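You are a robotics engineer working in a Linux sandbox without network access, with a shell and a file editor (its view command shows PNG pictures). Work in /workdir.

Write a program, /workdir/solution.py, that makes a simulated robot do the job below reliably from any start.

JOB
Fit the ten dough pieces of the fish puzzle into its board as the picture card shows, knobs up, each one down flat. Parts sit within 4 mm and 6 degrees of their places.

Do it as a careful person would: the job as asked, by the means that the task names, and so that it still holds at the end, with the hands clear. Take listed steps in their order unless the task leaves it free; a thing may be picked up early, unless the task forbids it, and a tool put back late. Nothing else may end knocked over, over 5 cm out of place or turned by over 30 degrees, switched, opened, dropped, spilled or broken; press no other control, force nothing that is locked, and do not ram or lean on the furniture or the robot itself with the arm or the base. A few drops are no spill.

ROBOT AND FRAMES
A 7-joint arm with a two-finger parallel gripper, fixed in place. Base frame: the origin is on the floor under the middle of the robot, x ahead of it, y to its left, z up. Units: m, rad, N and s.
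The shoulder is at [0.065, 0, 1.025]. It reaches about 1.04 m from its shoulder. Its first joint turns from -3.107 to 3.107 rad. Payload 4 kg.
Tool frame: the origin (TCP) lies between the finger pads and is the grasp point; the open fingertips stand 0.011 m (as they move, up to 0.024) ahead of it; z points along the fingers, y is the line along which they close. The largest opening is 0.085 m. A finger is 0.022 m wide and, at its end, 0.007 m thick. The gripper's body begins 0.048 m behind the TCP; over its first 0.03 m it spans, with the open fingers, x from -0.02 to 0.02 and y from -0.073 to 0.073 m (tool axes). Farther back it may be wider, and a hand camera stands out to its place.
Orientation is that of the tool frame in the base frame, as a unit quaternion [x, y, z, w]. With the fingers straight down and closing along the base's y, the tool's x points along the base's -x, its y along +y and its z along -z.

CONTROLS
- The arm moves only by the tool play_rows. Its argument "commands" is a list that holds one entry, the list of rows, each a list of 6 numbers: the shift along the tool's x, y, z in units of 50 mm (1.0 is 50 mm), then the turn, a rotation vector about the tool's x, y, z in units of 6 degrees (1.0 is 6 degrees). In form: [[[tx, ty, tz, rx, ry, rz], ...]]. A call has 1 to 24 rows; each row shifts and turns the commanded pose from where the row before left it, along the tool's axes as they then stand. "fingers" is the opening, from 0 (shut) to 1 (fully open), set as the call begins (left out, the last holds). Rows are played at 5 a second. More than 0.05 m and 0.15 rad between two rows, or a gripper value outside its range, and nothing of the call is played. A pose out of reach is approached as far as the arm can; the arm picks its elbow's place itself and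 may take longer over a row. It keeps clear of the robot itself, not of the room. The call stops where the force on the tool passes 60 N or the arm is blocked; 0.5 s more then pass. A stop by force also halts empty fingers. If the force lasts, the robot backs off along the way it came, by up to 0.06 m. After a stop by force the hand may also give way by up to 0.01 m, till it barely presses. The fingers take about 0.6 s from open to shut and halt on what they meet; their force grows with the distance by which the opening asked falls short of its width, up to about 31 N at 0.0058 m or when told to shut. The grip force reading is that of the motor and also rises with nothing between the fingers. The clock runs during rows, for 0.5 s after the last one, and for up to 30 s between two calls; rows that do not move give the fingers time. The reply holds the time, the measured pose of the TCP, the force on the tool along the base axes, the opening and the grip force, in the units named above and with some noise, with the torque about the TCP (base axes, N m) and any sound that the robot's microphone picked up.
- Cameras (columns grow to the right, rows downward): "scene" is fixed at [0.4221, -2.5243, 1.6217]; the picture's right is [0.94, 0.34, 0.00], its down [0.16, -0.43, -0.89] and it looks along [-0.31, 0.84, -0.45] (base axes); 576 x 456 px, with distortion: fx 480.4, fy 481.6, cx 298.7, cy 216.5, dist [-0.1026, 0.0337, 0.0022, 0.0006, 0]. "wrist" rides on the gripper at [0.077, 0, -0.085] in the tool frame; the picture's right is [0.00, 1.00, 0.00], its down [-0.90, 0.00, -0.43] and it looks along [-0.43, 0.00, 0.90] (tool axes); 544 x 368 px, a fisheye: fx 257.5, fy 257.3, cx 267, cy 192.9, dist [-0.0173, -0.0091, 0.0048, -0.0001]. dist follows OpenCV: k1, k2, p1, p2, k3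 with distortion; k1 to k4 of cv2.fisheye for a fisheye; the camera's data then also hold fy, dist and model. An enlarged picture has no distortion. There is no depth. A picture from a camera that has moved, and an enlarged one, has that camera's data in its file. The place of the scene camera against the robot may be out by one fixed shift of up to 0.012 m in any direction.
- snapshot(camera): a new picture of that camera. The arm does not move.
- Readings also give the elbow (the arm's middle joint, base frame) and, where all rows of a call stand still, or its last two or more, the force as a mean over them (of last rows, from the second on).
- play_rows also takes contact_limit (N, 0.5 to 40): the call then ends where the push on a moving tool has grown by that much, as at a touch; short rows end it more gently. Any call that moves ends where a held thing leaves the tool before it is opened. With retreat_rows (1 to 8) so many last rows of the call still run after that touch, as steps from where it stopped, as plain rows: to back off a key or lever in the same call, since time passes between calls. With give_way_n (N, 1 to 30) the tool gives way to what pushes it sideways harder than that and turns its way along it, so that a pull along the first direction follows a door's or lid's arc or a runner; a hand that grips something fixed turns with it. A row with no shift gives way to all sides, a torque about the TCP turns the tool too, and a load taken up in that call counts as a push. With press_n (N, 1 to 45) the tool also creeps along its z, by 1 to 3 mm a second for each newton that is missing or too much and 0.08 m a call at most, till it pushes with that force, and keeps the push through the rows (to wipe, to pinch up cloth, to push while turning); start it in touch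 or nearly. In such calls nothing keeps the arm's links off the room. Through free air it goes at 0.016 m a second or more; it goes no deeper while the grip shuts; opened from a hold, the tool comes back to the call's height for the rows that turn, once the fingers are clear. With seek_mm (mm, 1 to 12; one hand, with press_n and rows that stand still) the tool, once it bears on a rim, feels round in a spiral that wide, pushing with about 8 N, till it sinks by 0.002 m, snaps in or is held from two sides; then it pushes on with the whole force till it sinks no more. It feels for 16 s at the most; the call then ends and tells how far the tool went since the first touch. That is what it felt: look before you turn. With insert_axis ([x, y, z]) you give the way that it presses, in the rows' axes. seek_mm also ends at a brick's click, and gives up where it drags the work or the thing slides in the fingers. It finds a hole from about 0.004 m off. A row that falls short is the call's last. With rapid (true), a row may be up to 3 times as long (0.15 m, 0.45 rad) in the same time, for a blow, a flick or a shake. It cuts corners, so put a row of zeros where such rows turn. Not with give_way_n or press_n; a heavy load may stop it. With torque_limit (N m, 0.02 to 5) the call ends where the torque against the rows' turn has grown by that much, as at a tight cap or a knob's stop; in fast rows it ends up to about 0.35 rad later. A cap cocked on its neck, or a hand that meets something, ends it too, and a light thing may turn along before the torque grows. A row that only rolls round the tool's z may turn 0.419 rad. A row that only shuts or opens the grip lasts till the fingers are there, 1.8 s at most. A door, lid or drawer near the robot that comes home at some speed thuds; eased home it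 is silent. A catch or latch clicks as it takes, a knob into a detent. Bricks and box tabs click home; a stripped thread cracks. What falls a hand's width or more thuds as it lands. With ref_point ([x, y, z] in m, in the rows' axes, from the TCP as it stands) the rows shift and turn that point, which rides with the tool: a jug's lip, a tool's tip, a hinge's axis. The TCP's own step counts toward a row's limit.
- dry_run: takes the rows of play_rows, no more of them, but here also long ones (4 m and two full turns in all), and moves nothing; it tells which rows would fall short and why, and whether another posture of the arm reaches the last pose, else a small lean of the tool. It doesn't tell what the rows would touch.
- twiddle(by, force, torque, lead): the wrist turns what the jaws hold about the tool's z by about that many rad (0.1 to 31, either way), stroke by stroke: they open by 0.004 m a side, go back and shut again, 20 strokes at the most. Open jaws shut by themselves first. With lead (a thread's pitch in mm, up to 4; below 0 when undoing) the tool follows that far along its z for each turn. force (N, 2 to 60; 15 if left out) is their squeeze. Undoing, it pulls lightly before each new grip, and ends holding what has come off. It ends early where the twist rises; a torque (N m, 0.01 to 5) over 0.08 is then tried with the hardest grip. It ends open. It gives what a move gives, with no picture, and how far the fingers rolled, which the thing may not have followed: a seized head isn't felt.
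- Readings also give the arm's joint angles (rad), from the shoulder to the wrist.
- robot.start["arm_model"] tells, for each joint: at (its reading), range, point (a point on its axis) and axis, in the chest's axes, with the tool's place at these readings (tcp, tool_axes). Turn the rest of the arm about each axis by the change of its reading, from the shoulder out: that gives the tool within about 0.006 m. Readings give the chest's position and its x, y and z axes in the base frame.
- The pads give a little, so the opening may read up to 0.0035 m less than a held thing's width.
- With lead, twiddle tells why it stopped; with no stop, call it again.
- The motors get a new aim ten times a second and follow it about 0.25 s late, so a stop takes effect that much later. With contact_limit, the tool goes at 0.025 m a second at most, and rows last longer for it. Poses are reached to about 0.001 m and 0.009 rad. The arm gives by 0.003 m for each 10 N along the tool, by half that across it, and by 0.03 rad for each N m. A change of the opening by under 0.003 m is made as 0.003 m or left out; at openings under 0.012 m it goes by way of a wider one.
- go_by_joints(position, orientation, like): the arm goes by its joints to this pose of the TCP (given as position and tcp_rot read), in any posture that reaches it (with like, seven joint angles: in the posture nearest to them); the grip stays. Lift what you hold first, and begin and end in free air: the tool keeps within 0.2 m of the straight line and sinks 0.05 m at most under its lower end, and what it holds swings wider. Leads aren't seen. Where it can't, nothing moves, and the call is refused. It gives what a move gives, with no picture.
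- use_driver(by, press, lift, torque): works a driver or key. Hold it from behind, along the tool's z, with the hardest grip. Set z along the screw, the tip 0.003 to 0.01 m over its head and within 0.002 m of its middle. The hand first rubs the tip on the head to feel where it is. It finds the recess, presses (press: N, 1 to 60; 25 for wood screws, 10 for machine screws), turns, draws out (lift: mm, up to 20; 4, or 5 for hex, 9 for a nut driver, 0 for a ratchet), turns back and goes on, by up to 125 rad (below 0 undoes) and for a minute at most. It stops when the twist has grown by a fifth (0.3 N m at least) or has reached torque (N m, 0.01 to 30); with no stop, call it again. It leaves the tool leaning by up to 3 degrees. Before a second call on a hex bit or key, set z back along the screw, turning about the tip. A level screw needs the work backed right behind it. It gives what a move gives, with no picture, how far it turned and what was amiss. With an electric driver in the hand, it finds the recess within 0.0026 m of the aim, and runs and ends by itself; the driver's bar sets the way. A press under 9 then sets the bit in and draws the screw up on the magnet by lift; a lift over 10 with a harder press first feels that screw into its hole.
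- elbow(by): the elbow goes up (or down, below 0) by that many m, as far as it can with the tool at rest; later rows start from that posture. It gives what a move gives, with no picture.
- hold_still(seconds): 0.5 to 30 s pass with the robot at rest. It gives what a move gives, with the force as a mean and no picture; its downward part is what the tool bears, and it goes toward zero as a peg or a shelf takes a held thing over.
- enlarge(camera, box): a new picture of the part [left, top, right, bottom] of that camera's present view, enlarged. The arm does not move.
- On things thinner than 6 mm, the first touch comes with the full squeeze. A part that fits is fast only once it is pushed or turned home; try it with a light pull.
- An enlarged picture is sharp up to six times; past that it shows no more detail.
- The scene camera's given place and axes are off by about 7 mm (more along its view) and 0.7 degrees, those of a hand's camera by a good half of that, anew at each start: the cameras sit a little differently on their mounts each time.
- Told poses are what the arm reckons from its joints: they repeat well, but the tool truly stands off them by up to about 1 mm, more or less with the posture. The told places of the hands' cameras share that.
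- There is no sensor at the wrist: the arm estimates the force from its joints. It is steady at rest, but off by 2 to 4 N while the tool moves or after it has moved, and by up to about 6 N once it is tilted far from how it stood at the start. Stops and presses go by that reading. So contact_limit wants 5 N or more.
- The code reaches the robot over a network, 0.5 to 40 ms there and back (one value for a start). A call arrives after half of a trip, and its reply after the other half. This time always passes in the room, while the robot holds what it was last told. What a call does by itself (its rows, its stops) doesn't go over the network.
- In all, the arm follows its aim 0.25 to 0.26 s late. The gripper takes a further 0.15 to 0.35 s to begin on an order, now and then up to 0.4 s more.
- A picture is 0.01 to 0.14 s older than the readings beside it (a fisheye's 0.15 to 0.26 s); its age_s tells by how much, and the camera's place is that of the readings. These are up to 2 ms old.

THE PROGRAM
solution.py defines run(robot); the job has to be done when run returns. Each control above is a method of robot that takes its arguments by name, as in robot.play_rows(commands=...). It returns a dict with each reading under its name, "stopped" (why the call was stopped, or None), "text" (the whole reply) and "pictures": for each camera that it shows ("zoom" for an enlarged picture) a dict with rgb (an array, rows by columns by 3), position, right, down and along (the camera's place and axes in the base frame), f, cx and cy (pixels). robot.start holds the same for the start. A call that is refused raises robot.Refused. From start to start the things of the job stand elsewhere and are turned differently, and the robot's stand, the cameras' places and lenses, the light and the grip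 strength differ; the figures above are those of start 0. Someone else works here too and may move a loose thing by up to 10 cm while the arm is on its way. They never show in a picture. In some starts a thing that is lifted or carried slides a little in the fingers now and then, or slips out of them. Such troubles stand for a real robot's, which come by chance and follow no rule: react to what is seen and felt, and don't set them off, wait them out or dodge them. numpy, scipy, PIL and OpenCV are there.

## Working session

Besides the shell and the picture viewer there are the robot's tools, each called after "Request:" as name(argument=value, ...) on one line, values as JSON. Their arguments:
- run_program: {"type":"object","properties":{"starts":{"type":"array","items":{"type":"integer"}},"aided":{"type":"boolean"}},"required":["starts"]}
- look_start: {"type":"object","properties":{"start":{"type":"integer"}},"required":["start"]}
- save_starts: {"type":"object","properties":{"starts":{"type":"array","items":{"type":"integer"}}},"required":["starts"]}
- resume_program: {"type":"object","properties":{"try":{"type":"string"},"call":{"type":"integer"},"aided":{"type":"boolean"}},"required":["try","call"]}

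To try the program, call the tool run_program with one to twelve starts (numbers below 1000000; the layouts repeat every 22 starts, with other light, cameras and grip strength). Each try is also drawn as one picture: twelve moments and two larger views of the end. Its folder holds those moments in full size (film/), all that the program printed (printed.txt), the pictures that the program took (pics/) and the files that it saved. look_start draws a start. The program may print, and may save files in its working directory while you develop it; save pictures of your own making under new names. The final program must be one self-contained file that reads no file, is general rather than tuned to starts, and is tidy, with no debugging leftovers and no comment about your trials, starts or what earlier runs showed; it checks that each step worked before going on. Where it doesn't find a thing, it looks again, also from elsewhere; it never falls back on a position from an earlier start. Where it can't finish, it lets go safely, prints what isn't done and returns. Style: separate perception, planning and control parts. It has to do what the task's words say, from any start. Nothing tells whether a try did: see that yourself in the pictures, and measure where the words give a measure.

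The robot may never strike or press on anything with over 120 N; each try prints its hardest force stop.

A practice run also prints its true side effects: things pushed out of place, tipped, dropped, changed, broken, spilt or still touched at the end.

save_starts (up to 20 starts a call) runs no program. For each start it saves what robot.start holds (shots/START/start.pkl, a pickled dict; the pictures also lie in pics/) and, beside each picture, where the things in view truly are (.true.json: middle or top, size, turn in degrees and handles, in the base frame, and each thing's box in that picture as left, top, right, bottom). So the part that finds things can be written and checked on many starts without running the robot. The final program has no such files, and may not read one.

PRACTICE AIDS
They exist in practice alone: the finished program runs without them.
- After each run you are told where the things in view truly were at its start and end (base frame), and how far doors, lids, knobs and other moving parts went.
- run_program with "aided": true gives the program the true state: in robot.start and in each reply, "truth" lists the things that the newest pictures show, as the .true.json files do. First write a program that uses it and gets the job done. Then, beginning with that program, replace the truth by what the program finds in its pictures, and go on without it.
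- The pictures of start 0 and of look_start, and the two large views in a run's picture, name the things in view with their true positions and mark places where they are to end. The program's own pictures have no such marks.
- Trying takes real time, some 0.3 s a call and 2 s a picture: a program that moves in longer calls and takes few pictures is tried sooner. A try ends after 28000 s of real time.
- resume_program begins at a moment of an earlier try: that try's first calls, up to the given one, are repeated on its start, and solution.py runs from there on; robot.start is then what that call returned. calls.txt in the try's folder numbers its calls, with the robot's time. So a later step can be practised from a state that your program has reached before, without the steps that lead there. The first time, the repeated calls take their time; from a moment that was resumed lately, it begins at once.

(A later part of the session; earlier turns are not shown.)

```bash
cd /workdir; cat src/a_model.py src/b1_view.py
```

```text
"""Fit the ten knobbed dough pieces of the fish puzzle into its board.

The file has four parts: the model of the puzzle and the hand, perception
(wrist camera only), planning, and control.  Units are m, rad and N.
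"""
from collections import namedtuple
from contextlib import suppress
from heapq import heappop, heappush
from itertools import product

import cv2
import numpy as np
from scipy.ndimage import gaussian_filter1d
from scipy.optimize import least_squares
from scipy.spatial.transform import Rotation

# ======================================================================
# Model
# ======================================================================

MM = 0.001
DEG = np.pi / 180
UP = np.array([0.0, 0.0, 1.0])

# Corners of the cutting pattern in the board's frame (mm, head toward -x).
NODES = dict(
    nose=(-126, -2), h1=(-108, 28), h2=(-72, 50), m1=(-62, 0), h3=(-72, -48), h4=(-108, -27),
    t1=(-22, 60), c1=(-14, 8), b1=(-22, -58), t2=(36, 50), c2=(26, -4), b2=(36, -46),
    t3=(74, 22), b3=(74, -20), c3=(74, 2), tm=(112, -2), tt=(126, 58), tb=(120, -64),
    f1=(2, 94), f2=(48, 80), g1=(2, -90), g2=(26, -88))
FISH = "h4 h3 b1 g1 g2 b2 b3 tb tm tt t3 t2 f2 f1 t1 h2 h1 nose"
# The picture on the card: name, colour and corners of each piece.
PATTERN = (
    ("head", "yellow", "nose h4 h3 m1 h2 h1"),
    ("upper front", "red", "m1 c1 t1 h2"),
    ("lower front", "blue", "h3 b1 c1 m1"),
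    ("upper middle", "orange", "c1 c2 t2 t1"),
    ("lower middle", "pink", "b1 b2 c2 c1"),
    ("rear", "green", "b2 b3 t3 t2 c2"),
    ("upper tail", "purple", "c3 tm tt t3"),
    ("lower tail", "orange", "b3 tb tm c3"),
    ("top fin", "blue", "t1 t2 f2 f1"),
    ("belly fin", "red", "b1 g1 g2 b2"))

TABLE_HEIGHT = 0.73          # nominal; measured during the camera calibration
TABLE_HALF = (0.420, 0.338)
BOARD_HALF = (0.150, 0.115)
BOARD_TOP = 16.7 * MM
RECESS_FLOOR = 7.8 * MM
PIECE_TOP = 12.5 * MM
KNOB_MIDDLE = 28 * MM
KNOB_TOP = 34 * MM
KNOB_RADIUS = 7 * MM
GRIP_SQUASH = 0.14           # by this share the dough gets narrower between the fingers
CARD_HALF_WIDTH, CARD_HEIGHT, CARD_LEAN = 0.17, 0.26, 26 * DEG

FINGERTIP = 24 * MM          # ahead of the TCP when nearly shut
FINGER_HALF_WIDTH = 11 * MM
# Spheres (x, y, z, radius) in the tool frame that enclose the hand and the wrist.
HAND = np.array([
    (0, 0.045, -0.06, 0.026), (0, -0.045, -0.06, 0.026), (0, 0, -0.10, 0.047),
    (0, 0, -0.16, 0.047), (0, 0, -0.22, 0.047), (0, 0, -0.31, 0.065), (0.08, 0, -0.10, 0.03),
    (0.045, 0.02, -0.16, 0.035), (0.045, -0.02, -0.16, 0.035), (-0.035, 0, -0.12, 0.03)])


class Setback(Exception):
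    """A step did not work; the job recovers and tries again."""


class Refusal(Setback):
    """The robot would not make a move."""


class Shortfall(Setback):
    """The arm stopped short of its aim."""


def wrap(angle):
    return (angle + np.pi) % (2 * np.pi) - np.pi


def unit(vectors):
    return vectors / (np.linalg.norm(vectors, axis=-1, keepdims=True) + 1e-12)


def frame(position=(0, 0, 0), axes=np.eye(3)):
    """A pose as a 4 x 4 matrix."""
    pose = np.eye(4)
    pose[:3, :3], pose[:3, 3] = axes, position
    return pose


def turn(vector):
    return Rotation.from_rotvec(vector).as_matrix()


def flat(x, y, z, yaw):
    """The pose of a thing that lies level."""
    return frame((x, y, z), turn(yaw * UP))


def carry_points(pose, points):
    return points @ pose[:3, :3].T + pose[:3, 3]


def nudged(pose, step):
    """The pose shifted by step[:3] and turned about its own origin by step[3:6], in base axes."""
    return frame(pose[:3, 3] + step[:3], turn(step[3:6]) @ pose[:3, :3])


def difference(pose, other):
    """The step that takes `other` to `pose`."""
    return np.r_[pose[:3, 3] - other[:3, 3],
                 Rotation.from_matrix(pose[:3, :3] @ other[:3, :3].T).as_rotvec()]


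def yaw_of(pose):
    return np.arctan2(pose[1, 0] - pose[0, 1], pose[0, 0] + pose[1, 1])


def lean_of(pose):
    return np.arccos(np.clip(pose[2, 2], -1, 1))


def tipped(pose):
    """Whether a piece leans too far to be taken by its knob."""
    return lean_of(pose) > 40 * DEG


def knob_of(pose):
    return carry_points(pose, KNOB_MIDDLE * UP)


def tool_pose(readings):
    return frame(readings["position"], Rotation.from_quat(readings["tcp_rot"]).as_matrix())


def hand_axes(tool):
    """Level axes that go with a tool pose: away from the camera, along the closing line, and up."""
    closing = unit(tool[:3, 1] * (1, 1, 0))
    return np.c_[np.cross(closing, UP), closing, UP]


def squash(direction, share):
    """The change of shape of a piece that is made narrower along one of its directions."""
    direction = unit(np.r_[direction, 0])
    return -share * np.outer(direction, direction)


def at_height(outline, z):
    return np.c_[outline, np.broadcast_to(z, len(outline))]


def carry_outline(pose, outline):
    return outline @ pose[:2, :2].T + pose[:2, 3]


def depth_in(outline, points):
    """How far points lie inside a polygon; negative outside."""
    polygon = np.float32(outline / MM)
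    return np.array([cv2.pointPolygonTest(polygon, (x / MM, y / MM), True) for x, y in points]) * MM


def edge_normals(outline):
    along = unit(np.roll(outline, -1, 0) - outline)
    return np.c_[along[:, 1], -along[:, 0]]


def grown(outline, by):
    """A counter-clockwise polygon with all its edges moved outward."""
    after = edge_normals(outline)
    before = np.roll(after, 1, 0)
    return outline + by * (before + after) / (1 + (before * after).sum(1, keepdims=True))


def hull(*outlines):
    corners = np.float32(np.concatenate(outlines) / MM)
    return cv2.approxPolyDP(cv2.convexHull(corners), 0.05, True)[:, 0] * MM


def centroid(outline):
    following = np.roll(outline, -1, 0)
    cross = outline[:, 0] * following[:, 1] - outline[:, 1] * following[:, 0]
    return ((outline + following) * cross[:, None]).sum(0) / (3 * cross.sum())


def pattern_outline(corners):
    return np.array([NODES[name] for name in corners.split()]) * MM


def rectangle(half):
    return np.array([(-1, -1), (1, -1), (1, 1), (-1, 1)]) * np.array(half)


def rim_samples(outline, margin, spacing):
    """Points along the straight parts of a polygon, and the outward normal at each."""
    points, normals = [], []
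    for start, end, normal in zip(outline, np.roll(outline, -1, 0), edge_normals(outline)):
        length = np.linalg.norm(end - start)
        share = np.linspace(margin, length - margin, int((length - 2 * margin) / spacing) + 1) / length
        points.append(start + share[:, None] * (end - start))
        normals.append(np.tile(normal, (len(share), 1)))
    return np.concatenate(points), np.concatenate(normals)


class Rim(namedtuple("Rim", "upper lower normals")):
    """Points along a solid's upper and lower edge, and the outward normal at each."""

    def silhouette(self, eye):
        """The points that the eye sees farthest out, with their normals and tangents."""
        slope = ((eye - self.upper) * self.normals).sum(1) / (eye[2] - self.upper[:, 2])
        drop = self.lower - self.upper
        side_seen = (drop * self.normals).sum(1) > slope * drop[:, 2]
        return np.where(side_seen[:, None], self.lower, self.upper), self.normals, np.cross(UP, self.normals)


class Ball(namedtuple("Ball", "centre radius")):
    """The head of a knob."""

    def silhouette(self, eye):
        """Like a rim's, without the part where the stem shows."""
        sight = unit(eye - self.centre)
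        first = unit(np.cross(sight, (1, 0, 0)))
        angles = np.arange(0, 360, 9)[:, None] * DEG
        normals = np.cos(angles) * first + np.sin(angles) * np.cross(sight, first)
        normals = normals[normals[:, 2] > -0.06]
        return self.centre + self.radius * normals, normals, np.cross(sight, normals)


def rim_of(outline, upper, lower, margin, spacing, side=1):
    """The rim along an outline; `upper` and `lower` are (offset, height) in mm; side -1 is a hole."""
    points, normals = rim_samples(outline, margin * MM, spacing * MM)
    edges = [at_height(points + offset * MM * normals, z * MM) for offset, z in (upper, lower)]
    return Rim(*edges, side * at_height(normals, 0))


class Piece:
    """One piece.  Its origin lies on its underside, below the knob."""

    def __init__(self, name, colour, corners):
        self.name, self.colour = f"{colour} {name}", colour
        outline = grown(pattern_outline(corners), -0.7 * MM)
        middle = centroid(outline)
        self.outline = outline - middle
        self.place = flat(*middle, RECESS_FLOOR, 0)
        self.radius = np.linalg.norm(self.outline, axis=1).max()
        self.corners = np.r_[at_height(self.outline, 0), at_height(self.outline, PIECE_TOP)]
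        self.rim = rim_of(self.outline, (-0.05, 12.0), (-0.05, 1.3), 3.5, 1.2)

    def lies_flat(self, pose, height):
        """Whether all corners are down at a height, and none rests on the board or on another piece."""
        corners = carry_points(pose, at_height(self.outline, 0))[:, 2] - height
        return abs(corners).max() < 4.5 * MM

    def offset(self, pose):
        """How far a pose in the board's frame is from the piece's place: distance and angle."""
        step = difference(pose, self.place)
        return np.linalg.norm(step[:2]), abs(step[5])


PIECES = [Piece(*entry) for entry in PATTERN]
KNOB = Ball((KNOB_MIDDLE + 1.4 * MM) * UP, KNOB_RADIUS)
RECESS = grown(pattern_outline(FISH), 0.7 * MM)
BOARD_RIM = Rim(*map(np.concatenate, zip(
    rim_of(RECESS, (0, 16.2), (-0.7, 7.9), 4, 2, side=-1),
    rim_of(rectangle(BOARD_HALF), (-0.15, 16.7), (0, 0), 20, 4))))


# ======================================================================
# Perception
# ======================================================================

# The colour of each surface in the same light, to which all pictures are balanced.
SURFACES = dict(
    table=(160, 180, 140), white=(220, 215, 185), wood=(216, 173, 107), yellow=(212, 174, 27), orange=(214, 114, 22),
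    red=(177, 38, 43), pink=(217, 96, 110), green=(53, 139, 50), blue=(29, 111, 161), purple=(109, 66, 125))
LABEL = {name: number for number, name in enumerate(SURFACES)}
BURNT = 247    # above it, a channel of a picture may truly be any brighter


def chroma(rgb):
    rgb = rgb + np.float32(7)
    return rgb / rgb.sum(-1, keepdims=True)


def classify(rgb, ceiling):
    """The label of the surface whose colour is nearest, whatever the brightness.

    Channels over the `ceiling` are filled in for each surface, by the light that the other
    channels ask for; the farther that is from the usual light, the less the surface counts.
    """
    surfaces = np.float32(list(SURFACES.values()))
    shades = chroma(surfaces)
    labels = (chroma(rgb) @ shades.T - (shades ** 2).sum(1) / 2).argmax(-1)
    glaring = (rgb > ceiling).any(-1)
    rgb = rgb[glaring][:, None]
    sound = rgb <= ceiling
    light = ((rgb * sound).sum(-1) + 1) / ((surfaces * sound).sum(-1) + 1)
    filled = np.where(sound, rgb, np.maximum(rgb, light[..., None] * surfaces))
    labels[glaring] = (((chroma(filled) - shades) ** 2).sum(-1) + (0.1 * np.log(light)) ** 2).argmin(-1)
    return labels


def table_balance(rgb):
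    """Channel gains that give the pale green table top its reference colour; in glare, its blue tells the light."""
    pixels = cv2.blur(rgb, (5, 5)).reshape(-1, 3)[::3].astype(float)
    glaring = pixels[(pixels[:, 1] > BURNT) & (pixels[:, 2] < BURNT)]
    lit = pixels.sum(1) > 0.4 * np.percentile(pixels.sum(1), 90)
    pixels = pixels[lit & (pixels.max(1) < BURNT)]
    red, green, blue = (pixels / pixels.sum(1, keepdims=True)).T
    greenness = green - (red + blue) / 2
    pale = (abs(red - blue) < 0.16) & (greenness < 0.12)
    table = pixels[pale & (abs(greenness - np.percentile(greenness[pale], 94)) < 0.012)]
    colour = np.median(table, 0)
    return SURFACES["table"] / colour * colour[2] / np.percentile(np.r_[table, glaring][:, 2], 85)


def camera_pose(picture):
    """Where the robot reckons its camera to be."""
    left, _, right = np.linalg.svd(np.c_[picture["right"], picture["down"], picture["along"]])
    return frame(picture["position"], left @ right)


def project(lens, pose, points):
    """Pixels of base-frame points, for a fisheye or an enlarged picture."""
    x, y, z = np.moveaxis((points - pose[:3, 3]) @ pose[:3, :3], -1, 0)
    if lens.get("model") == "fisheye":
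        radius = np.hypot(x, y) + 1e-12
        angle = np.minimum(np.arctan2(radius, z), 1.5)
        scale = angle * np.polyval([*lens["dist"][::-1], 1], angle ** 2) / radius
    else:
        scale = 1 / np.maximum(z, 1e-6)
    return np.stack([lens["cx"] + lens["f"] * scale * x,
                     lens["cy"] + lens.get("fy", lens["f"]) * scale * y], -1)


def prism(pose, outline, bottom, top):
    """The bounding planes, in the base frame, of a convex outline drawn up between two heights."""
    normals = edge_normals(outline)
    planes = np.r_[np.c_[normals, np.zeros(len(normals)), -(normals * outline).sum(1)],
                   [(0, 0, 1, -top), (0, 0, -1, bottom)]]
    return planes @ np.linalg.inv(pose)


def piece_solids(piece, pose):
    """What a piece hides; not the upper edge of a neighbour that lies level with it."""
    return [prism(pose, grown(piece.outline, 0.5 * MM), 0, PIECE_TOP - MM), knob_solid(pose)]


def knob_solid(pose):
    return prism(pose, rectangle((KNOB_RADIUS, KNOB_RADIUS)), PIECE_TOP, KNOB_TOP)


def finger_solids(tool, opening):
    """What the fingers hide: each one's tip, its backing and its links, as outlines in (y, z)."""
    y = opening / 2 - 0.7 * MM
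    tip = FINGERTIP + 0.3 * MM - 2 * opening ** 2
    parts = (
        (11.5 * MM, [(y, tip - 0.040), (y + 0.0085, tip - 0.040), (y + 0.0085, tip), (y, tip)]),
        (8 * MM, [(y + 0.003, tip - 0.06), (y + 0.0205, tip - 0.06), (y + 0.016, tip - 0.0135),
                  (y + 0.012, tip - 0.0085), (y + 0.003, tip - 0.0085)]),
        (14 * MM, [(y + 0.003, -0.09), (0.075, -0.09), (0.068, -0.05), (y + 0.022, tip - 0.040),
                   (y + 0.003, tip - 0.037)]))
    solids = [prism(tool, rectangle((0.03, 0.06)), -0.12, -0.065)]
    for side in (1, -1):
        axes = frame(axes=np.array([(0, 0, side), (side, 0, 0), (0, 1, 0)]))
        solids += [prism(tool @ axes, np.array(outline), -half, half) for half, outline in parts]
    return solids


class View:
    """A colour-balanced picture with the corrected pose of its camera."""

    def __init__(self, picture, gains, told, mount, tool, opening):
        self.lens = picture
        self.rgb, self.ceiling = picture["rgb"] * np.float32(gains), BURNT * np.float32(gains)
        self.told = told
        self.pose = told @ mount
        self.eye = self.pose[:3, 3]
        self.tool = tool
        self.fingers = finger_solids(tool, opening)

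    def pixels(self, points):
        return project(self.lens, self.pose, points)

    def inside(self, pixels):
        height, width = self.rgb.shape[:2]
        u, v = np.moveaxis(pixels, -1, 0)
        within = (u > 1) & (v > 1) & (u < width - 2) & (v < height - 2)
        if self.lens.get("model") == "fisheye":
            within &= np.hypot(u - self.lens["cx"], v - self.lens["cy"]) < 0.98 * self.lens["f"]
        return within

    def sample(self, pixels):
        return cv2.remap(self.rgb, pixels.astype(np.float32), None, cv2.INTER_LINEAR,
                         borderMode=cv2.BORDER_REPLICATE)

    def hidden(self, points, solids=()):
        """Which points lie behind the fingers or one of the convex solids."""
        behind = np.zeros(len(points), bool)
        for planes in [*self.fingers, *solids]:
            depth = points @ planes[:, :3].T + planes[:, 3]
            rate = (self.eye - points) @ planes[:, :3].T
            crossing = -depth / np.where(abs(rate) < 1e-12, 1e-12, rate)
            enter = np.where(rate < 0, crossing, 0).max(1)
            leave = np.where(rate >= 0, crossing, 1).min(1)
            behind |= np.maximum(enter, 0) < np.minimum(leave, 1)
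        return behind

    def sunken(self, points, board):
        """Which points lie behind the board."""
        inverse = np.linalg.inv(board)
        local, eye = carry_points(inverse, points), carry_points(inverse, self.eye)
        share = (BOARD_TOP + 0.5 * MM - local[:, 2]) / (eye[2] - local[:, 2])
        exits = (local + share[:, None] * (eye - local))[:, :2]
        return (share > 0.01) & (abs(exits) < BOARD_HALF).all(1) & (depth_in(RECESS, exits) < 0.3 * MM)


def find_edges(view, centres, outward, colour, reach, grain):
    """Where a colour ends along lines in a picture.

    The lines run through `centres` along `outward`, `reach` pixels either way; `grain` is
    the pixels to a millimetre.  Returns the offsets along the lines and which of them are good.
    """
    step = max(0.5, 0.12 * grain)
    side = int(max(2.5, 0.9 * grain) / step)
    half = int(reach / step) + 2 * side
    offsets = np.arange(-half, half + 1) * step
    lines = centres[:, None] + offsets[:, None] * outward[:, None]
    along = 0.5 * grain * outward[:, None, ::-1] * (1, -1)
    rgb = sum(view.sample(lines + shift * along) for shift in (-1, 0, 1)) / 3
    own = classify(rgb, view.ceiling) == LABEL[colour]

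    # The rough place is where most of the colour lies inside and least outside.
    score = np.cumsum(np.where(own, 1.0, -1.0), 1) - 0.2 * abs(offsets) / step
    rough = score[:, 2 * side:-2 * side].argmax(1) + 2 * side
    rows = np.arange(len(rough))[:, None]
    strip = rough[:, None] + np.arange(-2 * side, 2 * side + 1)
    rgb, own = rgb[rows, strip], own[rows, strip]
    good = (own[:, :2 * side].mean(1) > 0.6) & (own[:, 2 * side + 1:].mean(1) < 0.4)
    good &= view.inside(lines[rows, strip]).all(1)

    # The exact place is the steepest fall of a signal that ignores shade on the outer surface.
    inner, outer = rgb[:, :side].mean(1), rgb[:, -side:].mean(1)
    backdrop = unit(outer) * np.clip(np.linalg.norm(outer, axis=1, keepdims=True) / 60, 0, 1)
    signal = (rgb * unit(inner - (inner * backdrop).sum(1, keepdims=True) * backdrop)[:, None]).sum(2)
    fall = -gaussian_filter1d(signal, max(0.8 / step, side / 4), axis=1, order=1, mode="nearest")
    peak = fall[:, side:-side].argmax(1) + side
    before, top, after = fall[rows, peak[:, None] + (-1, 0, 1)].T
    good &= (top >= before) & (top >= after) & (top * side > 2)
    between = np.clip(0.5 * (before - after) / np.minimum(before - 2 * top + after, -1e-9), -1, 1)
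    return offsets[rough] + (peak - 2 * side + between) * step, good


# Something to seek in pictures: a rim or ball, its colour, and a test for the points that a view can't see.
Feature = namedtuple("Feature", "solid colour obscured")


class Trace:
    """The edges that one view shows near a feature's silhouette."""

    def __init__(self, view, feature, pose, reach):
        solid, colour, obscured = feature
        local, normals, tangents = solid.silhouette(carry_points(np.linalg.inv(pose), view.eye))
        points = carry_points(pose, local)
        pixels = view.pixels(points)
        out = normals @ np.linalg.inv(pose[:3, :3])
        along = unit(view.pixels(carry_points(pose, local + MM * tangents)) - pixels)
        outward = along[:, ::-1] * (1, -1)
        grain = ((view.pixels(points + MM * unit(out)) - pixels) * outward).sum(1)
        outward, grain = outward * np.sign(grain)[:, None], abs(grain)
        margin = (2.2 * grain[:, None] + 4) * outward
        seen = view.inside(pixels - margin) & view.inside(pixels + margin) & (grain > 0.05)
        seen &= ~obscured(view, points + 0.8 * MM * out)
        used, offsets, typical = np.flatnonzero(seen), np.zeros(0), 1.0
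        if len(used):
            typical = np.median(grain[used])
            offsets, good = find_edges(view, pixels[used], outward[used], colour, reach / MM * typical, typical)
            used, offsets = used[good], offsets[good]
        self.view, self.expected = view, seen.sum()
        self.local, self.outward, self.grain = local[used], outward[used], grain[used]
        self.edges = pixels[used] + offsets[:, None] * self.outward
        # Errors along one edge go together, so a single sample counts for little.
        self.noise = np.full(len(used), max(0.5, 0.8 / typical) * MM)
        self.tolerance = np.full(len(used), max(0.25 * MM, 0.35 / typical * MM, 0.12 * reach))

    def misses(self, pose):
        moved = self.view.pixels(carry_points(pose, self.local))
        return ((moved - self.edges) * self.outward).sum(1) / self.grain * MM

    def agreeing(self, pose):
        return int((abs(self.misses(pose)) < np.maximum(1.8 * self.tolerance, 0.65 * MM)).sum())


# support: the share of the first feature's outline in view that lies on an edge;
# length: how many of its samples do; extra: how many samples of the other features do.
Fit = namedtuple("Fit", "pose params covariance support length extra")


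def fit_outline(views, features, build, spread, reaches):
    """Fits the silhouettes of a thing's features to the edges of their colours.

    `build` turns parameters into the thing's pose, `spread` is how far each parameter may be
    from zero, and `reaches` are the shrinking distances (mm) within which edges are sought.
    """
    spread = np.array(spread, float) + 1e-7
    params = np.zeros(len(spread))
    for reach in reaches:
        traces = [Trace(view, feature, build(params), reach * MM) for feature in features for view in views]
        outlines, others = traces[:len(views)], traces[len(views):]
        if sum(len(trace.edges) for trace in outlines) < 8:
            return Fit(build(0 * params), 0 * params, np.diag(spread ** 2), 0.0, 0, 0)
        noise = np.concatenate([trace.noise for trace in traces])
        tolerance = np.concatenate([trace.tolerance for trace in traces])

        def misses(trial):
            pose = build(trial)
            return np.concatenate([trace.misses(pose) for trace in traces])

        miss = misses(params)
        slopes = np.array([misses(params + 1e-5 * axis) - miss for axis in np.eye(len(params))]).T / 1e-5
        for slack in (4, 2, 1.4, 1, 1):
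            weights = 1 / (1 + (miss / (slack * tolerance)) ** 2) ** 2 / noise ** 2
            information = (slopes.T * weights) @ slopes + np.diag(spread ** -2)
            params = params - np.linalg.solve(information, slopes.T @ (weights * miss) + params / spread ** 2)
            miss = misses(params)
    pose = build(params)
    length, extra = (sum(trace.agreeing(pose) for trace in group) for group in (outlines, others))
    support = length / sum(trace.expected for trace in outlines)
    return Fit(pose, params, np.linalg.inv(information), support, length, extra)


def solve_mount(views, fits):
    """The correction of the camera's mount and the board's pose that make several fits agree.

    Also returns how well they do, in units of the expected error.
    """
    arm_error = np.diag([0.3 * MM] * 3 + [0.001] * 3) ** 2
    weights = [np.linalg.cholesky(np.linalg.inv(fit.covariance + arm_error)).T for fit in fits]
    seen = [np.linalg.inv(view.pose) @ fit.pose for view, fit in zip(views, fits)]

    def errors(x):
        mount, board = nudged(np.eye(4), x[:6]), flat(*x[6:])
        misfits = [weight @ difference(view.told @ mount @ pose, board)
                   for view, pose, weight in zip(views, seen, weights)]
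        return np.r_[np.concatenate(misfits), x[:3] / (4 * MM), x[3:6] / 0.007, (x[8] - TABLE_HEIGHT) / (2 * MM)]

    first = fits[0].pose
    solution = least_squares(errors, np.r_[np.zeros(6), first[:3, 3], yaw_of(first)], x_scale=MM)
    return nudged(np.eye(4), solution.x[:6]), flat(*solution.x[6:]), np.sqrt(np.mean(solution.fun ** 2))


class Camera:
    """Takes the wrist pictures.  It holds the colour balance and the correction of the mount."""

    def __init__(self, robot, readings):
        self.robot, self.readings = robot, readings
        self.lens = robot.start["pictures"]["wrist"]
        self.in_tool = np.linalg.inv(tool_pose(robot.start)) @ camera_pose(self.lens)
        self.gains = np.ones(3)
        self.mount = np.eye(4)

    def view(self, picture):
        """The tool's axes are told most finely with the picture; its place is the one that the arm goes by."""
        readings = self.readings()
        tool = frame(readings["position"], camera_pose(picture)[:3, :3] @ self.in_tool[:3, :3].T)
        return View(picture, self.gains, tool @ self.in_tool, self.mount, tool, readings["grip_width"])

    def wide(self, rebalance=False):
        picture = self.robot.snapshot(camera="wrist")["pictures"]["wrist"]
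        if rebalance:
            self.gains = table_balance(picture["rgb"])
        return self.view(picture)

    def close(self, tool, point, radius):
        """An enlarged view of a level disc."""
        angles = np.linspace(0, 2 * np.pi, 16)
        circle = point + radius * np.c_[np.cos(angles), np.sin(angles), np.zeros(16)]
        pixels = project(self.lens, tool @ self.in_tool @ self.mount, circle)
        size = np.array(self.lens["rgb"].shape[1::-1])
        low = np.clip(pixels.min(0), 0, size - 24)
        high = np.clip(pixels.max(0), low + 24, size)
        reply = self.robot.enlarge(camera="wrist", box=[int(side) for side in (*low, *high)])
        return self.view(reply["pictures"]["zoom"])
```

```bash
cd /workdir; cat src/b2_chart.py src/b3_scene.py
```

```text
class Chart:
    """The colour labels of one or more views, laid out on a square of a level plane; -1 is unseen or all glare."""

    def __init__(self, views, centre, half, cell, solids=()):
        self.cell = cell
        steps = np.arange(-half, half + cell / 2, cell)
        x, y = np.meshgrid(centre[0] + steps, centre[1] + steps)
        self.points = np.stack([x, y, np.full_like(x, centre[2])], -1)
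        self.labels = np.full(x.shape, -1)
        for view in views:
            pixels = view.pixels(self.points)
            rgb = cv2.GaussianBlur(view.sample(pixels), (0, 0), 0.7)
            fresh = view.inside(pixels) & (self.labels < 0) & (rgb < view.ceiling).any(-1)
            fresh[fresh] = ~view.hidden(self.points[fresh], solids)
            self.labels[fresh] = classify(rgb[fresh], view.ceiling)

    def patches(self, colour, least_area, bridge):
        """The points of each connected patch of a colour, largest first; gaps of up to `bridge` cells are closed."""
        mask = cv2.morphologyEx(np.uint8(self.labels == LABEL[colour]), cv2.MORPH_CLOSE, np.ones((bridge, bridge)))
        _, numbers, stats, _ = cv2.connectedComponentsWithStats(mask, connectivity=4)
        areas = stats[1:, cv2.CC_STAT_AREA] * self.cell ** 2
        return [self.points[numbers == k + 1] for k in np.argsort(-areas) if areas[k] > least_area]

    def match(self, stencil, yaw):
        """The score (-1 to 1) and the pose of the place where a stencil fits best.

        The stencil lists, for each colour, polygons painted one over the other with
        1 (is that colour), -1 (is not) or 0 (may be either).
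        """
        rotation = turn(yaw * UP)[:2, :2]
        total, weight = 0, 0
        for colour, polygons in stencil.items():
            polygons = [(outline @ rotation.T / self.cell, sign) for outline, sign in polygons]
            half = int(max(abs(outline).max() for outline, _ in polygons)) + 1
            kernel = np.zeros((2 * half + 1,) * 2, np.float32)
            for outline, sign in polygons:
                cv2.fillPoly(kernel, [np.int32(np.round((outline + half) * 16))], sign, shift=4)
            evidence = np.float32(2 * (self.labels == LABEL[colour]) - 1 + (self.labels < 0))
            total = total + cv2.filter2D(evidence, -1, kernel, borderType=cv2.BORDER_CONSTANT)
            weight += abs(kernel).sum()
        best = np.unravel_index(total.argmax(), total.shape)
        return Match(total[best] / weight, flat(*self.points[best], yaw))


Match = namedtuple("Match", "score pose")


def best_of(matches):
    return max(matches, key=lambda match: match.score, default=Match(-1.0, None))


def strip(left, right, near, far):
    return np.array([(left, near), (right, near), (right, far), (left, far)])


TABLE_STENCIL = dict(
    table=[(grown(rectangle(TABLE_HALF), margin), sign) for margin, sign in ((0.02, -1), (0, 1), (-0.02, 0))])
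BOARD_STENCIL = dict(
    wood=[(rectangle(BOARD_HALF), 1), (RECESS, -1)],
    table=[(grown(rectangle(BOARD_HALF), 0.02), 1), (grown(rectangle(BOARD_HALF), 0.004), 0)])
CARD_STENCIL = dict(
    white=[(strip(-0.168, 0.168, 0.001, 0.010), 1)],
    wood=[(strip(-0.145, 0.145, 0.022, 0.032), 1)],
    table=[(strip(-0.19, 0.19, -0.012, 0.012), 1), (strip(-0.174, 0.174, -0.003, 0.02), 0)])


def find_table(views, shoulder):
    """The pose of the table top, with its y axis pointing away from the robot."""
    chart = Chart(views, np.r_[views[0].eye[:2], TABLE_HEIGHT], 0.8, 8 * MM)
    score, pose = best_of(chart.match(TABLE_STENCIL, yaw) for yaw in np.arange(0, 180, 1.5) * DEG)
    if score < 0.1:
        return None
    return pose if pose[:2, 1] @ (pose[:3, 3] - shoulder)[:2] > 0 else pose @ frame(axes=turn(np.pi * UP))


def find_card(view, table):
    """The middle of the card's lower edge, where it stands on the table."""
    chart = Chart([view], table[:3, 3], 0.5, 4 * MM)
    match = best_of(chart.match(CARD_STENCIL, yaw_of(table) + yaw) for yaw in np.arange(-30, 31, 2) * DEG)
    return match.pose if match.score > 0.5 else None


def card_solid(card):
    leaning = card @ frame(axes=turn([-CARD_LEAN, 0, 0]))
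    return prism(leaning, rectangle((CARD_HALF_WIDTH, 4 * MM)), 0, CARD_HEIGHT / np.cos(CARD_LEAN))


def match_board(view, centre, half, yaws, solids):
    chart = Chart([view], centre + BOARD_TOP * UP, half, 5 * MM, solids)
    match = best_of(chart.match(BOARD_STENCIL, yaw) for yaw in yaws)
    return Match(match.score, nudged(match.pose, np.r_[-BOARD_TOP * UP, 0, 0, 0]))


def match_piece(view, outline, colour, around, solids):
    """The best fitting turns of a piece that lies level near a point, best first."""
    top = around + PIECE_TOP * UP
    chart = Chart([view], top, 0.07, 2 * MM, solids)
    parallax = (view.eye - top)[:2] / (view.eye - top)[2]
    matches = []
    for yaw in np.arange(0, 360, 5) * DEG:
        toward_eye = parallax @ turn(yaw * UP)[:2, :2]
        body = hull(outline, outline + PIECE_TOP * toward_eye)
        knob = rectangle((KNOB_RADIUS, KNOB_RADIUS))
        knob = hull(knob, knob - (KNOB_MIDDLE - PIECE_TOP) * toward_eye)
        stencil = [(grown(body, 7 * MM), -1), (grown(body, -chart.cell / 2), 1), (knob, 0)]
        score, pose = chart.match({colour: stencil}, yaw)
        matches.append(Match(score, flat(*pose[:2, 3], around[2], yaw)))
    peaks = [match for before, match, after in zip(matches[-1:] + matches, matches, matches[1:] + matches)
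             if before.score <= match.score >= after.score]
    return sorted(peaks, key=lambda match: -match.score)


def match_solid(eyes, patches, corners):
    """Poses, in any attitude, in which a convex solid covers the patch that each eye sees on a level plane.

    A match's score is the mean miss of its silhouettes in mm, negated.
    """
    angles = np.arange(0, 360, 15) * DEG
    directions = np.c_[np.cos(angles), np.sin(angles)]
    extents = np.array([(patch[:, :2] @ directions.T).max(0) for patch in patches])
    level, middle = patches[0][0, 2], corners.mean(0)

    def misses(points):
        shadows = [eye + (points - eye) * (eye[2] - level) / (eye[2] - points[..., 2:]) for eye in eyes]
        return (np.stack([(shadow[..., :2] @ directions.T).max(-2) for shadow in shadows], -2) - extents) / MM

    sights = unit(np.array([patch.mean(0) for patch in patches]) - eyes)
    across = np.eye(3) - sights[:, :, None] * sights[:, None]
    centre = np.linalg.lstsq(across.sum(0), np.einsum("nij,nj->i", across, eyes), rcond=None)[0]
    attitudes = Rotation.random(6000, 0).as_matrix()
    rough = misses(centre + (corners - middle) @ attitudes.transpose(0, 2, 1))
    rough -= rough @ directions @ directions.T * 2 / len(angles)    # whatever a shift would mend

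    def refined(attitude):
        def pose_at(x):
            return nudged(frame(centre, attitude), x) @ frame(-middle)

        def errors(x):
            miss = misses(carry_points(pose_at(x), corners)).ravel() - 1    # the corners are rounded
            return np.where(miss > 0, 0.6 * miss, miss)                     # and a part may be hidden

        solution = least_squares(errors, np.zeros(6), loss="soft_l1", x_scale=np.repeat([MM, 0.03], 3), max_nfev=25)
        return Match(-abs(solution.fun).mean(), pose_at(solution.x))

    # A flat solid looks much alike when it is turned in its own plane, or turned over.
    matches = [refined(attitude) for attitude in attitudes[np.argsort(abs(rough).mean((1, 2)))[:25]]]
    best = best_of(matches).pose[:3, :3]
    return matches + [refined(best @ turn([over, 0, 0]) @ turn(angle * UP))
                      for over in (0, np.pi) for angle in angles[::2]]


# A piece as fitted to a picture: its pose, how it is squashed, and the fit itself.
Sighting = namedtuple("Sighting", "pose shape fit")
# The piece in the fingers: its pose in the tool frame and its shape there.
Hold = namedtuple("Hold", "piece pose shape")


def spread_of(shift, rise, lean, yaw, squashing=0.0):
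    """Allowances for a piece's fit, from millimetres, degrees and a share of its width."""
    return np.r_[np.array([shift, shift, rise]) * MM, np.array([lean, lean, yaw]) * DEG, squashing]


class Scene:
    """What is known of the table and the things on it."""

    def __init__(self):
        self.height = TABLE_HEIGHT
        self.table = self.card = self.board = self.hold = None
        self.loose = {}     # poses in the base frame
        self.seated = {}    # poses in the board's frame
        self.strays = []    # colour and place of each patch that could not be told
        self.shapes = {piece: np.eye(4) for piece in PIECES}
        self.pinched = {piece: np.zeros(3) for piece in PIECES}   # the last grip's line, in the piece's frame

    def missing(self):
        return [piece for piece in PIECES if piece not in self.loose and piece not in self.seated
                and not (self.hold and self.hold.piece is piece)]

    def lacks(self, colour):
        return any(piece.colour == colour for piece in self.missing())

    def lying(self):
        """The pose in the base frame of each piece that is known and not held."""
        return {**self.loose, **{piece: self.board @ pose for piece, pose in self.seated.items()}}

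    def forget(self, piece):
        self.loose.pop(piece, None)
        self.seated.pop(piece, None)

    def forms(self, piece):
        """The shapes that a piece may have: as last seen, dented by its last grip, or as it was made."""
        if not self.pinched[piece].any():
            return [self.shapes[piece]]
        return [self.shapes[piece] + squash(self.pinched[piece], dent) for dent in (0, 0.08, 0.16)] + [np.eye(4)]

    def width(self, piece, direction):
        """The share of its width along a direction that a piece has kept."""
        return np.linalg.norm(self.shapes[piece][:3, :3] @ direction)

    def board_gap(self, point):
        """How far a point is from the board, seen from above."""
        local = carry_points(np.linalg.inv(self.board), point)[:2]
        return np.linalg.norm(np.maximum(abs(local) - BOARD_HALF, 0))

    def on_table(self, piece):
        return piece.lies_flat(self.loose[piece], self.height)

    def tallest(self):
        """The height of the highest knob or corner of a piece that is not held, or of a seated one's knob."""
        tops = [carry_points(pose, np.r_[piece.corners, [KNOB_TOP * UP]])[:, 2].max()
                for piece, pose in self.loose.items()]
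        return max(tops + [self.height + RECESS_FLOOR + KNOB_TOP])

    def blocked(self, piece):
        """Whether another piece, known or not, may lie on a piece's seat."""
        seat = carry_outline(self.board @ piece.place, piece.outline)
        discs = [(point, 40 * MM) for colour, point in self.strays if self.lacks(colour)]
        discs += [(pose[:3, 3], other.radius) for other, pose in self.loose.items()
                  if other is not piece and not self.on_table(other)]
        return any(depth_in(seat, [centre[:2]])[0] > -radius for centre, radius in discs)

    def solids(self, view, but=None):
        """All that may hide something in a view, apart from one piece."""
        bodies = {piece: pose @ self.shapes[piece] for piece, pose in self.lying().items()}
        if self.hold:
            bodies[self.hold.piece] = view.tool @ self.hold.pose @ self.hold.shape
        solids = [solid for piece, pose in bodies.items() if piece is not but
                  for solid in piece_solids(piece, pose)]
        return solids + self.card_solids()

    def card_solids(self):
        return [] if self.card is None else [card_solid(self.card)]

    # ---- the board ----

    def fit_board(self, view, guess, shift, rise, reaches):
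        """The board near a guess; `shift` and `rise` (mm) say how far off that may be."""
        level = flat(*guess[:2, 3], self.height, yaw_of(guess))
        spread = np.array([shift, shift, rise, 3 * rise, 3 * rise, 5 * shift]) * MM
        solids = self.solids(view)
        rim = Feature(BOARD_RIM, "wood", lambda _, points: view.hidden(points, solids))
        return fit_outline([view], [rim], lambda step: nudged(level, step), spread, reaches)

    def track_board(self, view):
        """Updates the board from a view; false if it isn't where it was."""
        fit = self.fit_board(view, self.board, 1.5, 0.7, (4, 2, 1))
        print("   board", np.round(difference(fit.pose, self.board) * K, 2), round(fit.support, 2), fit.length)  #D
        if fit.support < 0.5 or fit.length < 25:
            return False
        self.board = fit.pose
        return True

    def find_board(self, view):
        """Searches a wide view for the board."""
        known, self.seated = self.seated, {}
        centre = np.r_[self.table[:2, 3], self.height]
        match = match_board(view, centre, 0.5, np.arange(0, 360, 5) * DEG, self.solids(view))
        self.seated, before, self.board = known, self.board, match.pose
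        fit = self.fit_board(view, match.pose, 12, 2, (16, 10, 5, 3, 2))
        print("   find board", round(match.score, 2), round(fit.support, 2), fit.length)  #D
        found = match.score > 0.25 and fit.support > 0.55 and fit.length > 120
        self.board = fit.pose if found else before
        return found

    # ---- the pieces ----

    def fit_piece(self, views, piece, pose, shape, spread, reaches, with_knob=False):
        """A piece near a pose.  It shifts and turns about its knob, along the hand's level axes."""
        axes, knob = hand_axes(views[0].tool), knob_of(pose)
        narrower = squash(self.pinched[piece], 1.0)
        solids = {view: self.solids(view, but=piece) for view in views}

        def rigid(params):
            return frame(knob + axes @ params[:3], turn(axes @ params[3:6])) @ frame(-knob) @ pose

        def obscured(view, points):
            return view.hidden(points, solids[view] + [knob_solid(pose)]) | view.sunken(points, self.board)

        features = [Feature(piece.rim, piece.colour, obscured)]
        if with_knob:
            features.append(Feature(KNOB, "wood", lambda view, points: view.hidden(points, solids[view])))
        fit = fit_outline(views, features, lambda params: rigid(params) @ (shape + params[6] * narrower),
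                          spread, reaches)
        return Sighting(rigid(fit.params), shape + fit.params[6] * narrower, fit)

    def patches(self, view, colour, centre, half, cell):
        """The patches of a colour on the table that no known piece explains."""
        chart = Chart([view], np.r_[centre[:2], self.height + PIECE_TOP], half, cell, self.card_solids())
        known = [prism(pose, grown(piece.outline, 4 * MM), -5 * MM, PIECE_TOP + 4 * MM)
                 for piece, pose in self.lying().items() if piece.colour == colour]
        painted_line = max(round(7 * MM / cell), 3)
        patches = [patch[~view.hidden(patch, known)] for patch in chart.patches(colour, 2e-4, bridge=painted_line)]
        to_table = np.linalg.inv(self.table)
        return [patch for patch in patches if len(patch) * cell ** 2 > 2e-4
                and (abs(carry_points(to_table, patch.mean(0))[:2]) - TABLE_HALF < 0.01).all()]

    def patch_near(self, view, colour, point):
        return min(self.patches(view, colour, point, 0.11, MM),
                   key=lambda patch: np.linalg.norm(patch.mean(0) - point), default=None)

    def guesses(self, view, colour, point):
        """The likely pieces, level poses and shapes for a patch of colour whose top is at a point."""
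        for piece in PIECES:
            if piece.colour == colour and piece not in self.seated:
                for shape in self.forms(piece):
                    outline = carry_outline(shape, piece.outline)
                    matches = match_piece(view, outline, colour, point - PIECE_TOP * UP, self.card_solids())
                    for match in matches[:4]:
                        if match.score > max(0.2, matches[0].score - 0.15):
                            yield piece, match.pose, shape

    def accept(self, sightings, views):
        """Records the best of some sightings if it shows most of an outline and has no close rival."""
        def quality(entry):
            piece, sighting = entry
            return sighting.fit.length / (len(views) * len(piece.rim.upper)), sighting.fit.support

        sightings = sorted(sightings, key=lambda entry: -sum(quality(entry)))
        print("   accept", [(e[0].name, round(yaw_of(e[1].pose) / DEG), *np.round(quality(e), 2).tolist()) for e in sightings[:3]])  #D
        if not sightings:
            return None
        piece, sighting = sightings[0]
        covered, support = quality(sightings[0])
        rivals = [sum(quality((other, rival))) for other, rival in sightings
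                  if other is not piece or abs(difference(rival.pose, sighting.pose)[5]) > 20 * DEG]
        if support < 0.75 or covered < (0.65 if len(views) == 1 else 0.3):
            return None
        if max(rivals, default=0) > covered + support - 0.15:
            return None
        self.record(piece, sighting)
        return piece

    def identify(self, view, colour, point):
        """Finds which piece lies flat on the table at a point, and how."""
        return self.accept([
            (piece, self.fit_piece([view], piece, pose, shape, spread_of(4, 0, 0, 8, 0.04), (5, 3, 1.5)))
            for piece, pose, shape in self.guesses(view, colour, point)], [view])

    def fit_leaning(self, views, piece, pose, shape):
        """A piece near a pose, at any height and lean."""
        rough = self.fit_piece(views, piece, pose, shape, spread_of(5, 8, 15, 10, 0.03), (10, 7, 5), with_knob=True)
        return self.fit_piece(views, piece, rough.pose, rough.shape, spread_of(3, 5, 8, 5, 0.02), (5, 3, 2, 1.5),
                              with_knob=True)

    def triangulate(self, views, colour, point):
        """Finds which piece lies knob up at a point, at any height; the first view is from above."""
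        eye = views[0].eye
        tops = [point + (eye - point) * rise / (eye - point)[2] for rise in np.array([0, 10, 20, 30]) * MM]
        return self.accept([(piece, self.fit_leaning(views, piece, pose, shape))
                            for top in tops for piece, pose, shape in self.guesses(views[0], colour, top)], views)

    def knob_misfit(self, views, piece, pose):
        """The share of a knob's axis at which the views show something other than wood."""
        points = carry_points(pose, np.arange(15, 33, 2)[:, None] * MM * UP)
        body = prism(pose, piece.outline, 0, PIECE_TOP)
        return np.mean([(classify(view.sample(view.pixels(points)[None])[0], view.ceiling) != LABEL["wood"])
                        & ~view.hidden(points, self.solids(view) + [body]) for view in views])

    def find_tumbled(self, views, colour, point):
        """Finds which piece is at a point, in whatever attitude."""
        patches = [self.patch_near(view, colour, point) for view in views]
        eyes = np.array([view.eye for view, patch in zip(views, patches) if patch is not None])
        patches = [patch for patch in patches if patch is not None]
        if len(patches) < 2:
            return None
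        options = [(match.score - 4 * self.knob_misfit(views, piece, match.pose), piece, match.pose, shape)
                   for piece in self.missing() if piece.colour == colour for shape in self.forms(piece)
                   for match in match_solid(eyes, patches, carry_points(shape, piece.corners))]
        score, piece, pose, shape = max(options, key=lambda option: option[0])
        print("   tumbled", piece.name, round(score, 2), np.round(pose[:3, 3], 3), np.round(pose[:3, 2], 2), round(lean_of(pose) / DEG))  #D
        if not tipped(pose):
            return self.accept([(piece, self.fit_leaning(views, piece, pose, shape))], views)
        if score < -3.5 or carry_points(pose, piece.corners)[:, 2].min() < self.height - 8 * MM:
            return None
        self.loose[piece] = pose
        return piece

    def in_place(self, piece, pose):
        """Whether a piece at a pose is down flat in its seat."""
        local = np.linalg.inv(self.board) @ pose
        distance, angle = piece.offset(local)
        return piece.lies_flat(local, RECESS_FLOOR) and distance < 3 * MM and angle < 4.5 * DEG

    def record(self, piece, sighting):
        """Notes a piece as seated or as loose."""
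        self.forget(piece)
        pose, self.shapes[piece] = sighting.pose, sighting.shape
        if self.in_place(piece, pose):
            local = np.linalg.inv(self.board) @ pose
            self.seated[piece] = flat(*local[:2, 3], RECESS_FLOOR, yaw_of(local))
        elif piece.lies_flat(pose, self.height):
            self.loose[piece] = flat(*pose[:2, 3], self.height, yaw_of(pose))
        else:
            self.loose[piece] = pose

    def track_loose(self, view, piece):
        """Updates a loose piece; false if it isn't there.  On the board, shade may hide more of its outline."""
        sighting = self.fit_piece([view], piece, self.loose[piece], self.shapes[piece],
                                  spread_of(3, 0, 0, 4.5), (7.5, 4, 2, 1))
        print("   loose", show(sighting), np.round(np.diag(sighting.shape), 2))  #D
        if sighting.fit.support < (0.7 if self.on_table(piece) else 0.55) or sighting.fit.length < 25:
            return False
        self.loose[piece] = sighting.pose
        return True

    def track_seated(self, view):
        """Updates the seated pieces that a view shows well."""
        for piece, pose in self.seated.items():
            sighting = self.fit_piece([view], piece, self.board @ pose, self.shapes[piece],
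                                      spread_of(0.3, 0, 0, 0.4), (1.5, 1))
            if sighting.fit.support > 0.7 and sighting.fit.length > 25:
                print("   neighbour", piece.name, show(sighting))  #D
                self.seated[piece] = np.linalg.inv(self.board) @ sighting.pose

    def take_hold(self, view, piece):
        """Measures a piece that has just been pinched and still rests where it lay."""
        pose = self.loose[piece]
        shape = self.shapes[piece] + squash(self.pinched[piece], GRIP_SQUASH)
        sighting = self.fit_piece([view], piece, pose, shape, spread_of(1.5, 0.2, 0.3, 3, 0.05), (5, 3, 2, 1))
        print("   pinched", show(sighting))  #D
        if sighting.fit.support < 0.6 or sighting.fit.length < 20:
            return False
        self.forget(piece)
        self.hold = Hold(piece, np.linalg.inv(view.tool) @ sighting.pose, sighting.shape)
        return True

    def track_hold(self, view):
        """Updates the held piece.  Returns how far any part of its rim has been pushed up, or None if unseen."""
        piece, pose = self.hold.piece, view.tool @ self.hold.pose
        sighting = self.fit_piece([view], piece, pose, self.hold.shape, spread_of(0.3, 0, 0, 0.6, 0.015), (2, 1))
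        print("   held", show(sighting))  #D
        shift = np.linalg.norm(sighting.fit.params[:2])
        if sighting.fit.support < 0.8 or shift > 0.5 * MM:
            sliding = np.r_[np.array([3, 0.4, 3]) * MM, np.array([3, 10, 4]) * DEG, 0.02]
            rough = self.fit_piece([view], piece, pose, self.hold.shape, sliding, (10, 6, 3, 2))
            sighting = self.fit_piece([view], piece, rough.pose, rough.shape, sliding, (4, 3, 2, 1), with_knob=True)
            print("   slid", show(rough), np.round(sighting.fit.params * np.r_[K, 100], 1), round(sighting.fit.support, 2), sighting.fit.extra)  #D
        if sighting.fit.support < 0.6 or sighting.fit.length < 15:
            return None
        self.hold = Hold(piece, np.linalg.inv(view.tool) @ sighting.pose, sighting.shape)
        return (carry_points(sighting.pose, piece.rim.upper) - carry_points(pose, piece.rim.upper))[:, 2].max()

    def sight_flat(self, view, piece, pose):
        """Measures a piece that should lie flat at a pose, from above; None if it doesn't."""
        for shape in self.forms(piece):
            level = self.fit_piece([view], piece, pose, shape, spread_of(2, 0, 0, 3, 0.04), (6, 3))
            sighting = self.fit_piece([view], piece, level.pose, level.shape, spread_of(3, 4, 8, 2, 0.02), (4, 2, 1),
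                                      with_knob=True)
            print("   confirm", piece.name, show(level), show(sighting))  #D
            fit = sighting.fit
            if fit.support > 0.65 and fit.length > 0.25 * len(piece.rim.upper) and fit.extra >= 8:
                if not piece.lies_flat(sighting.pose, pose[2, 3]):
                    return None
                return self.fit_piece([view], piece, level.pose, level.shape, spread_of(1, 0, 0, 2, 0.02), (2, 1))
        return None
```

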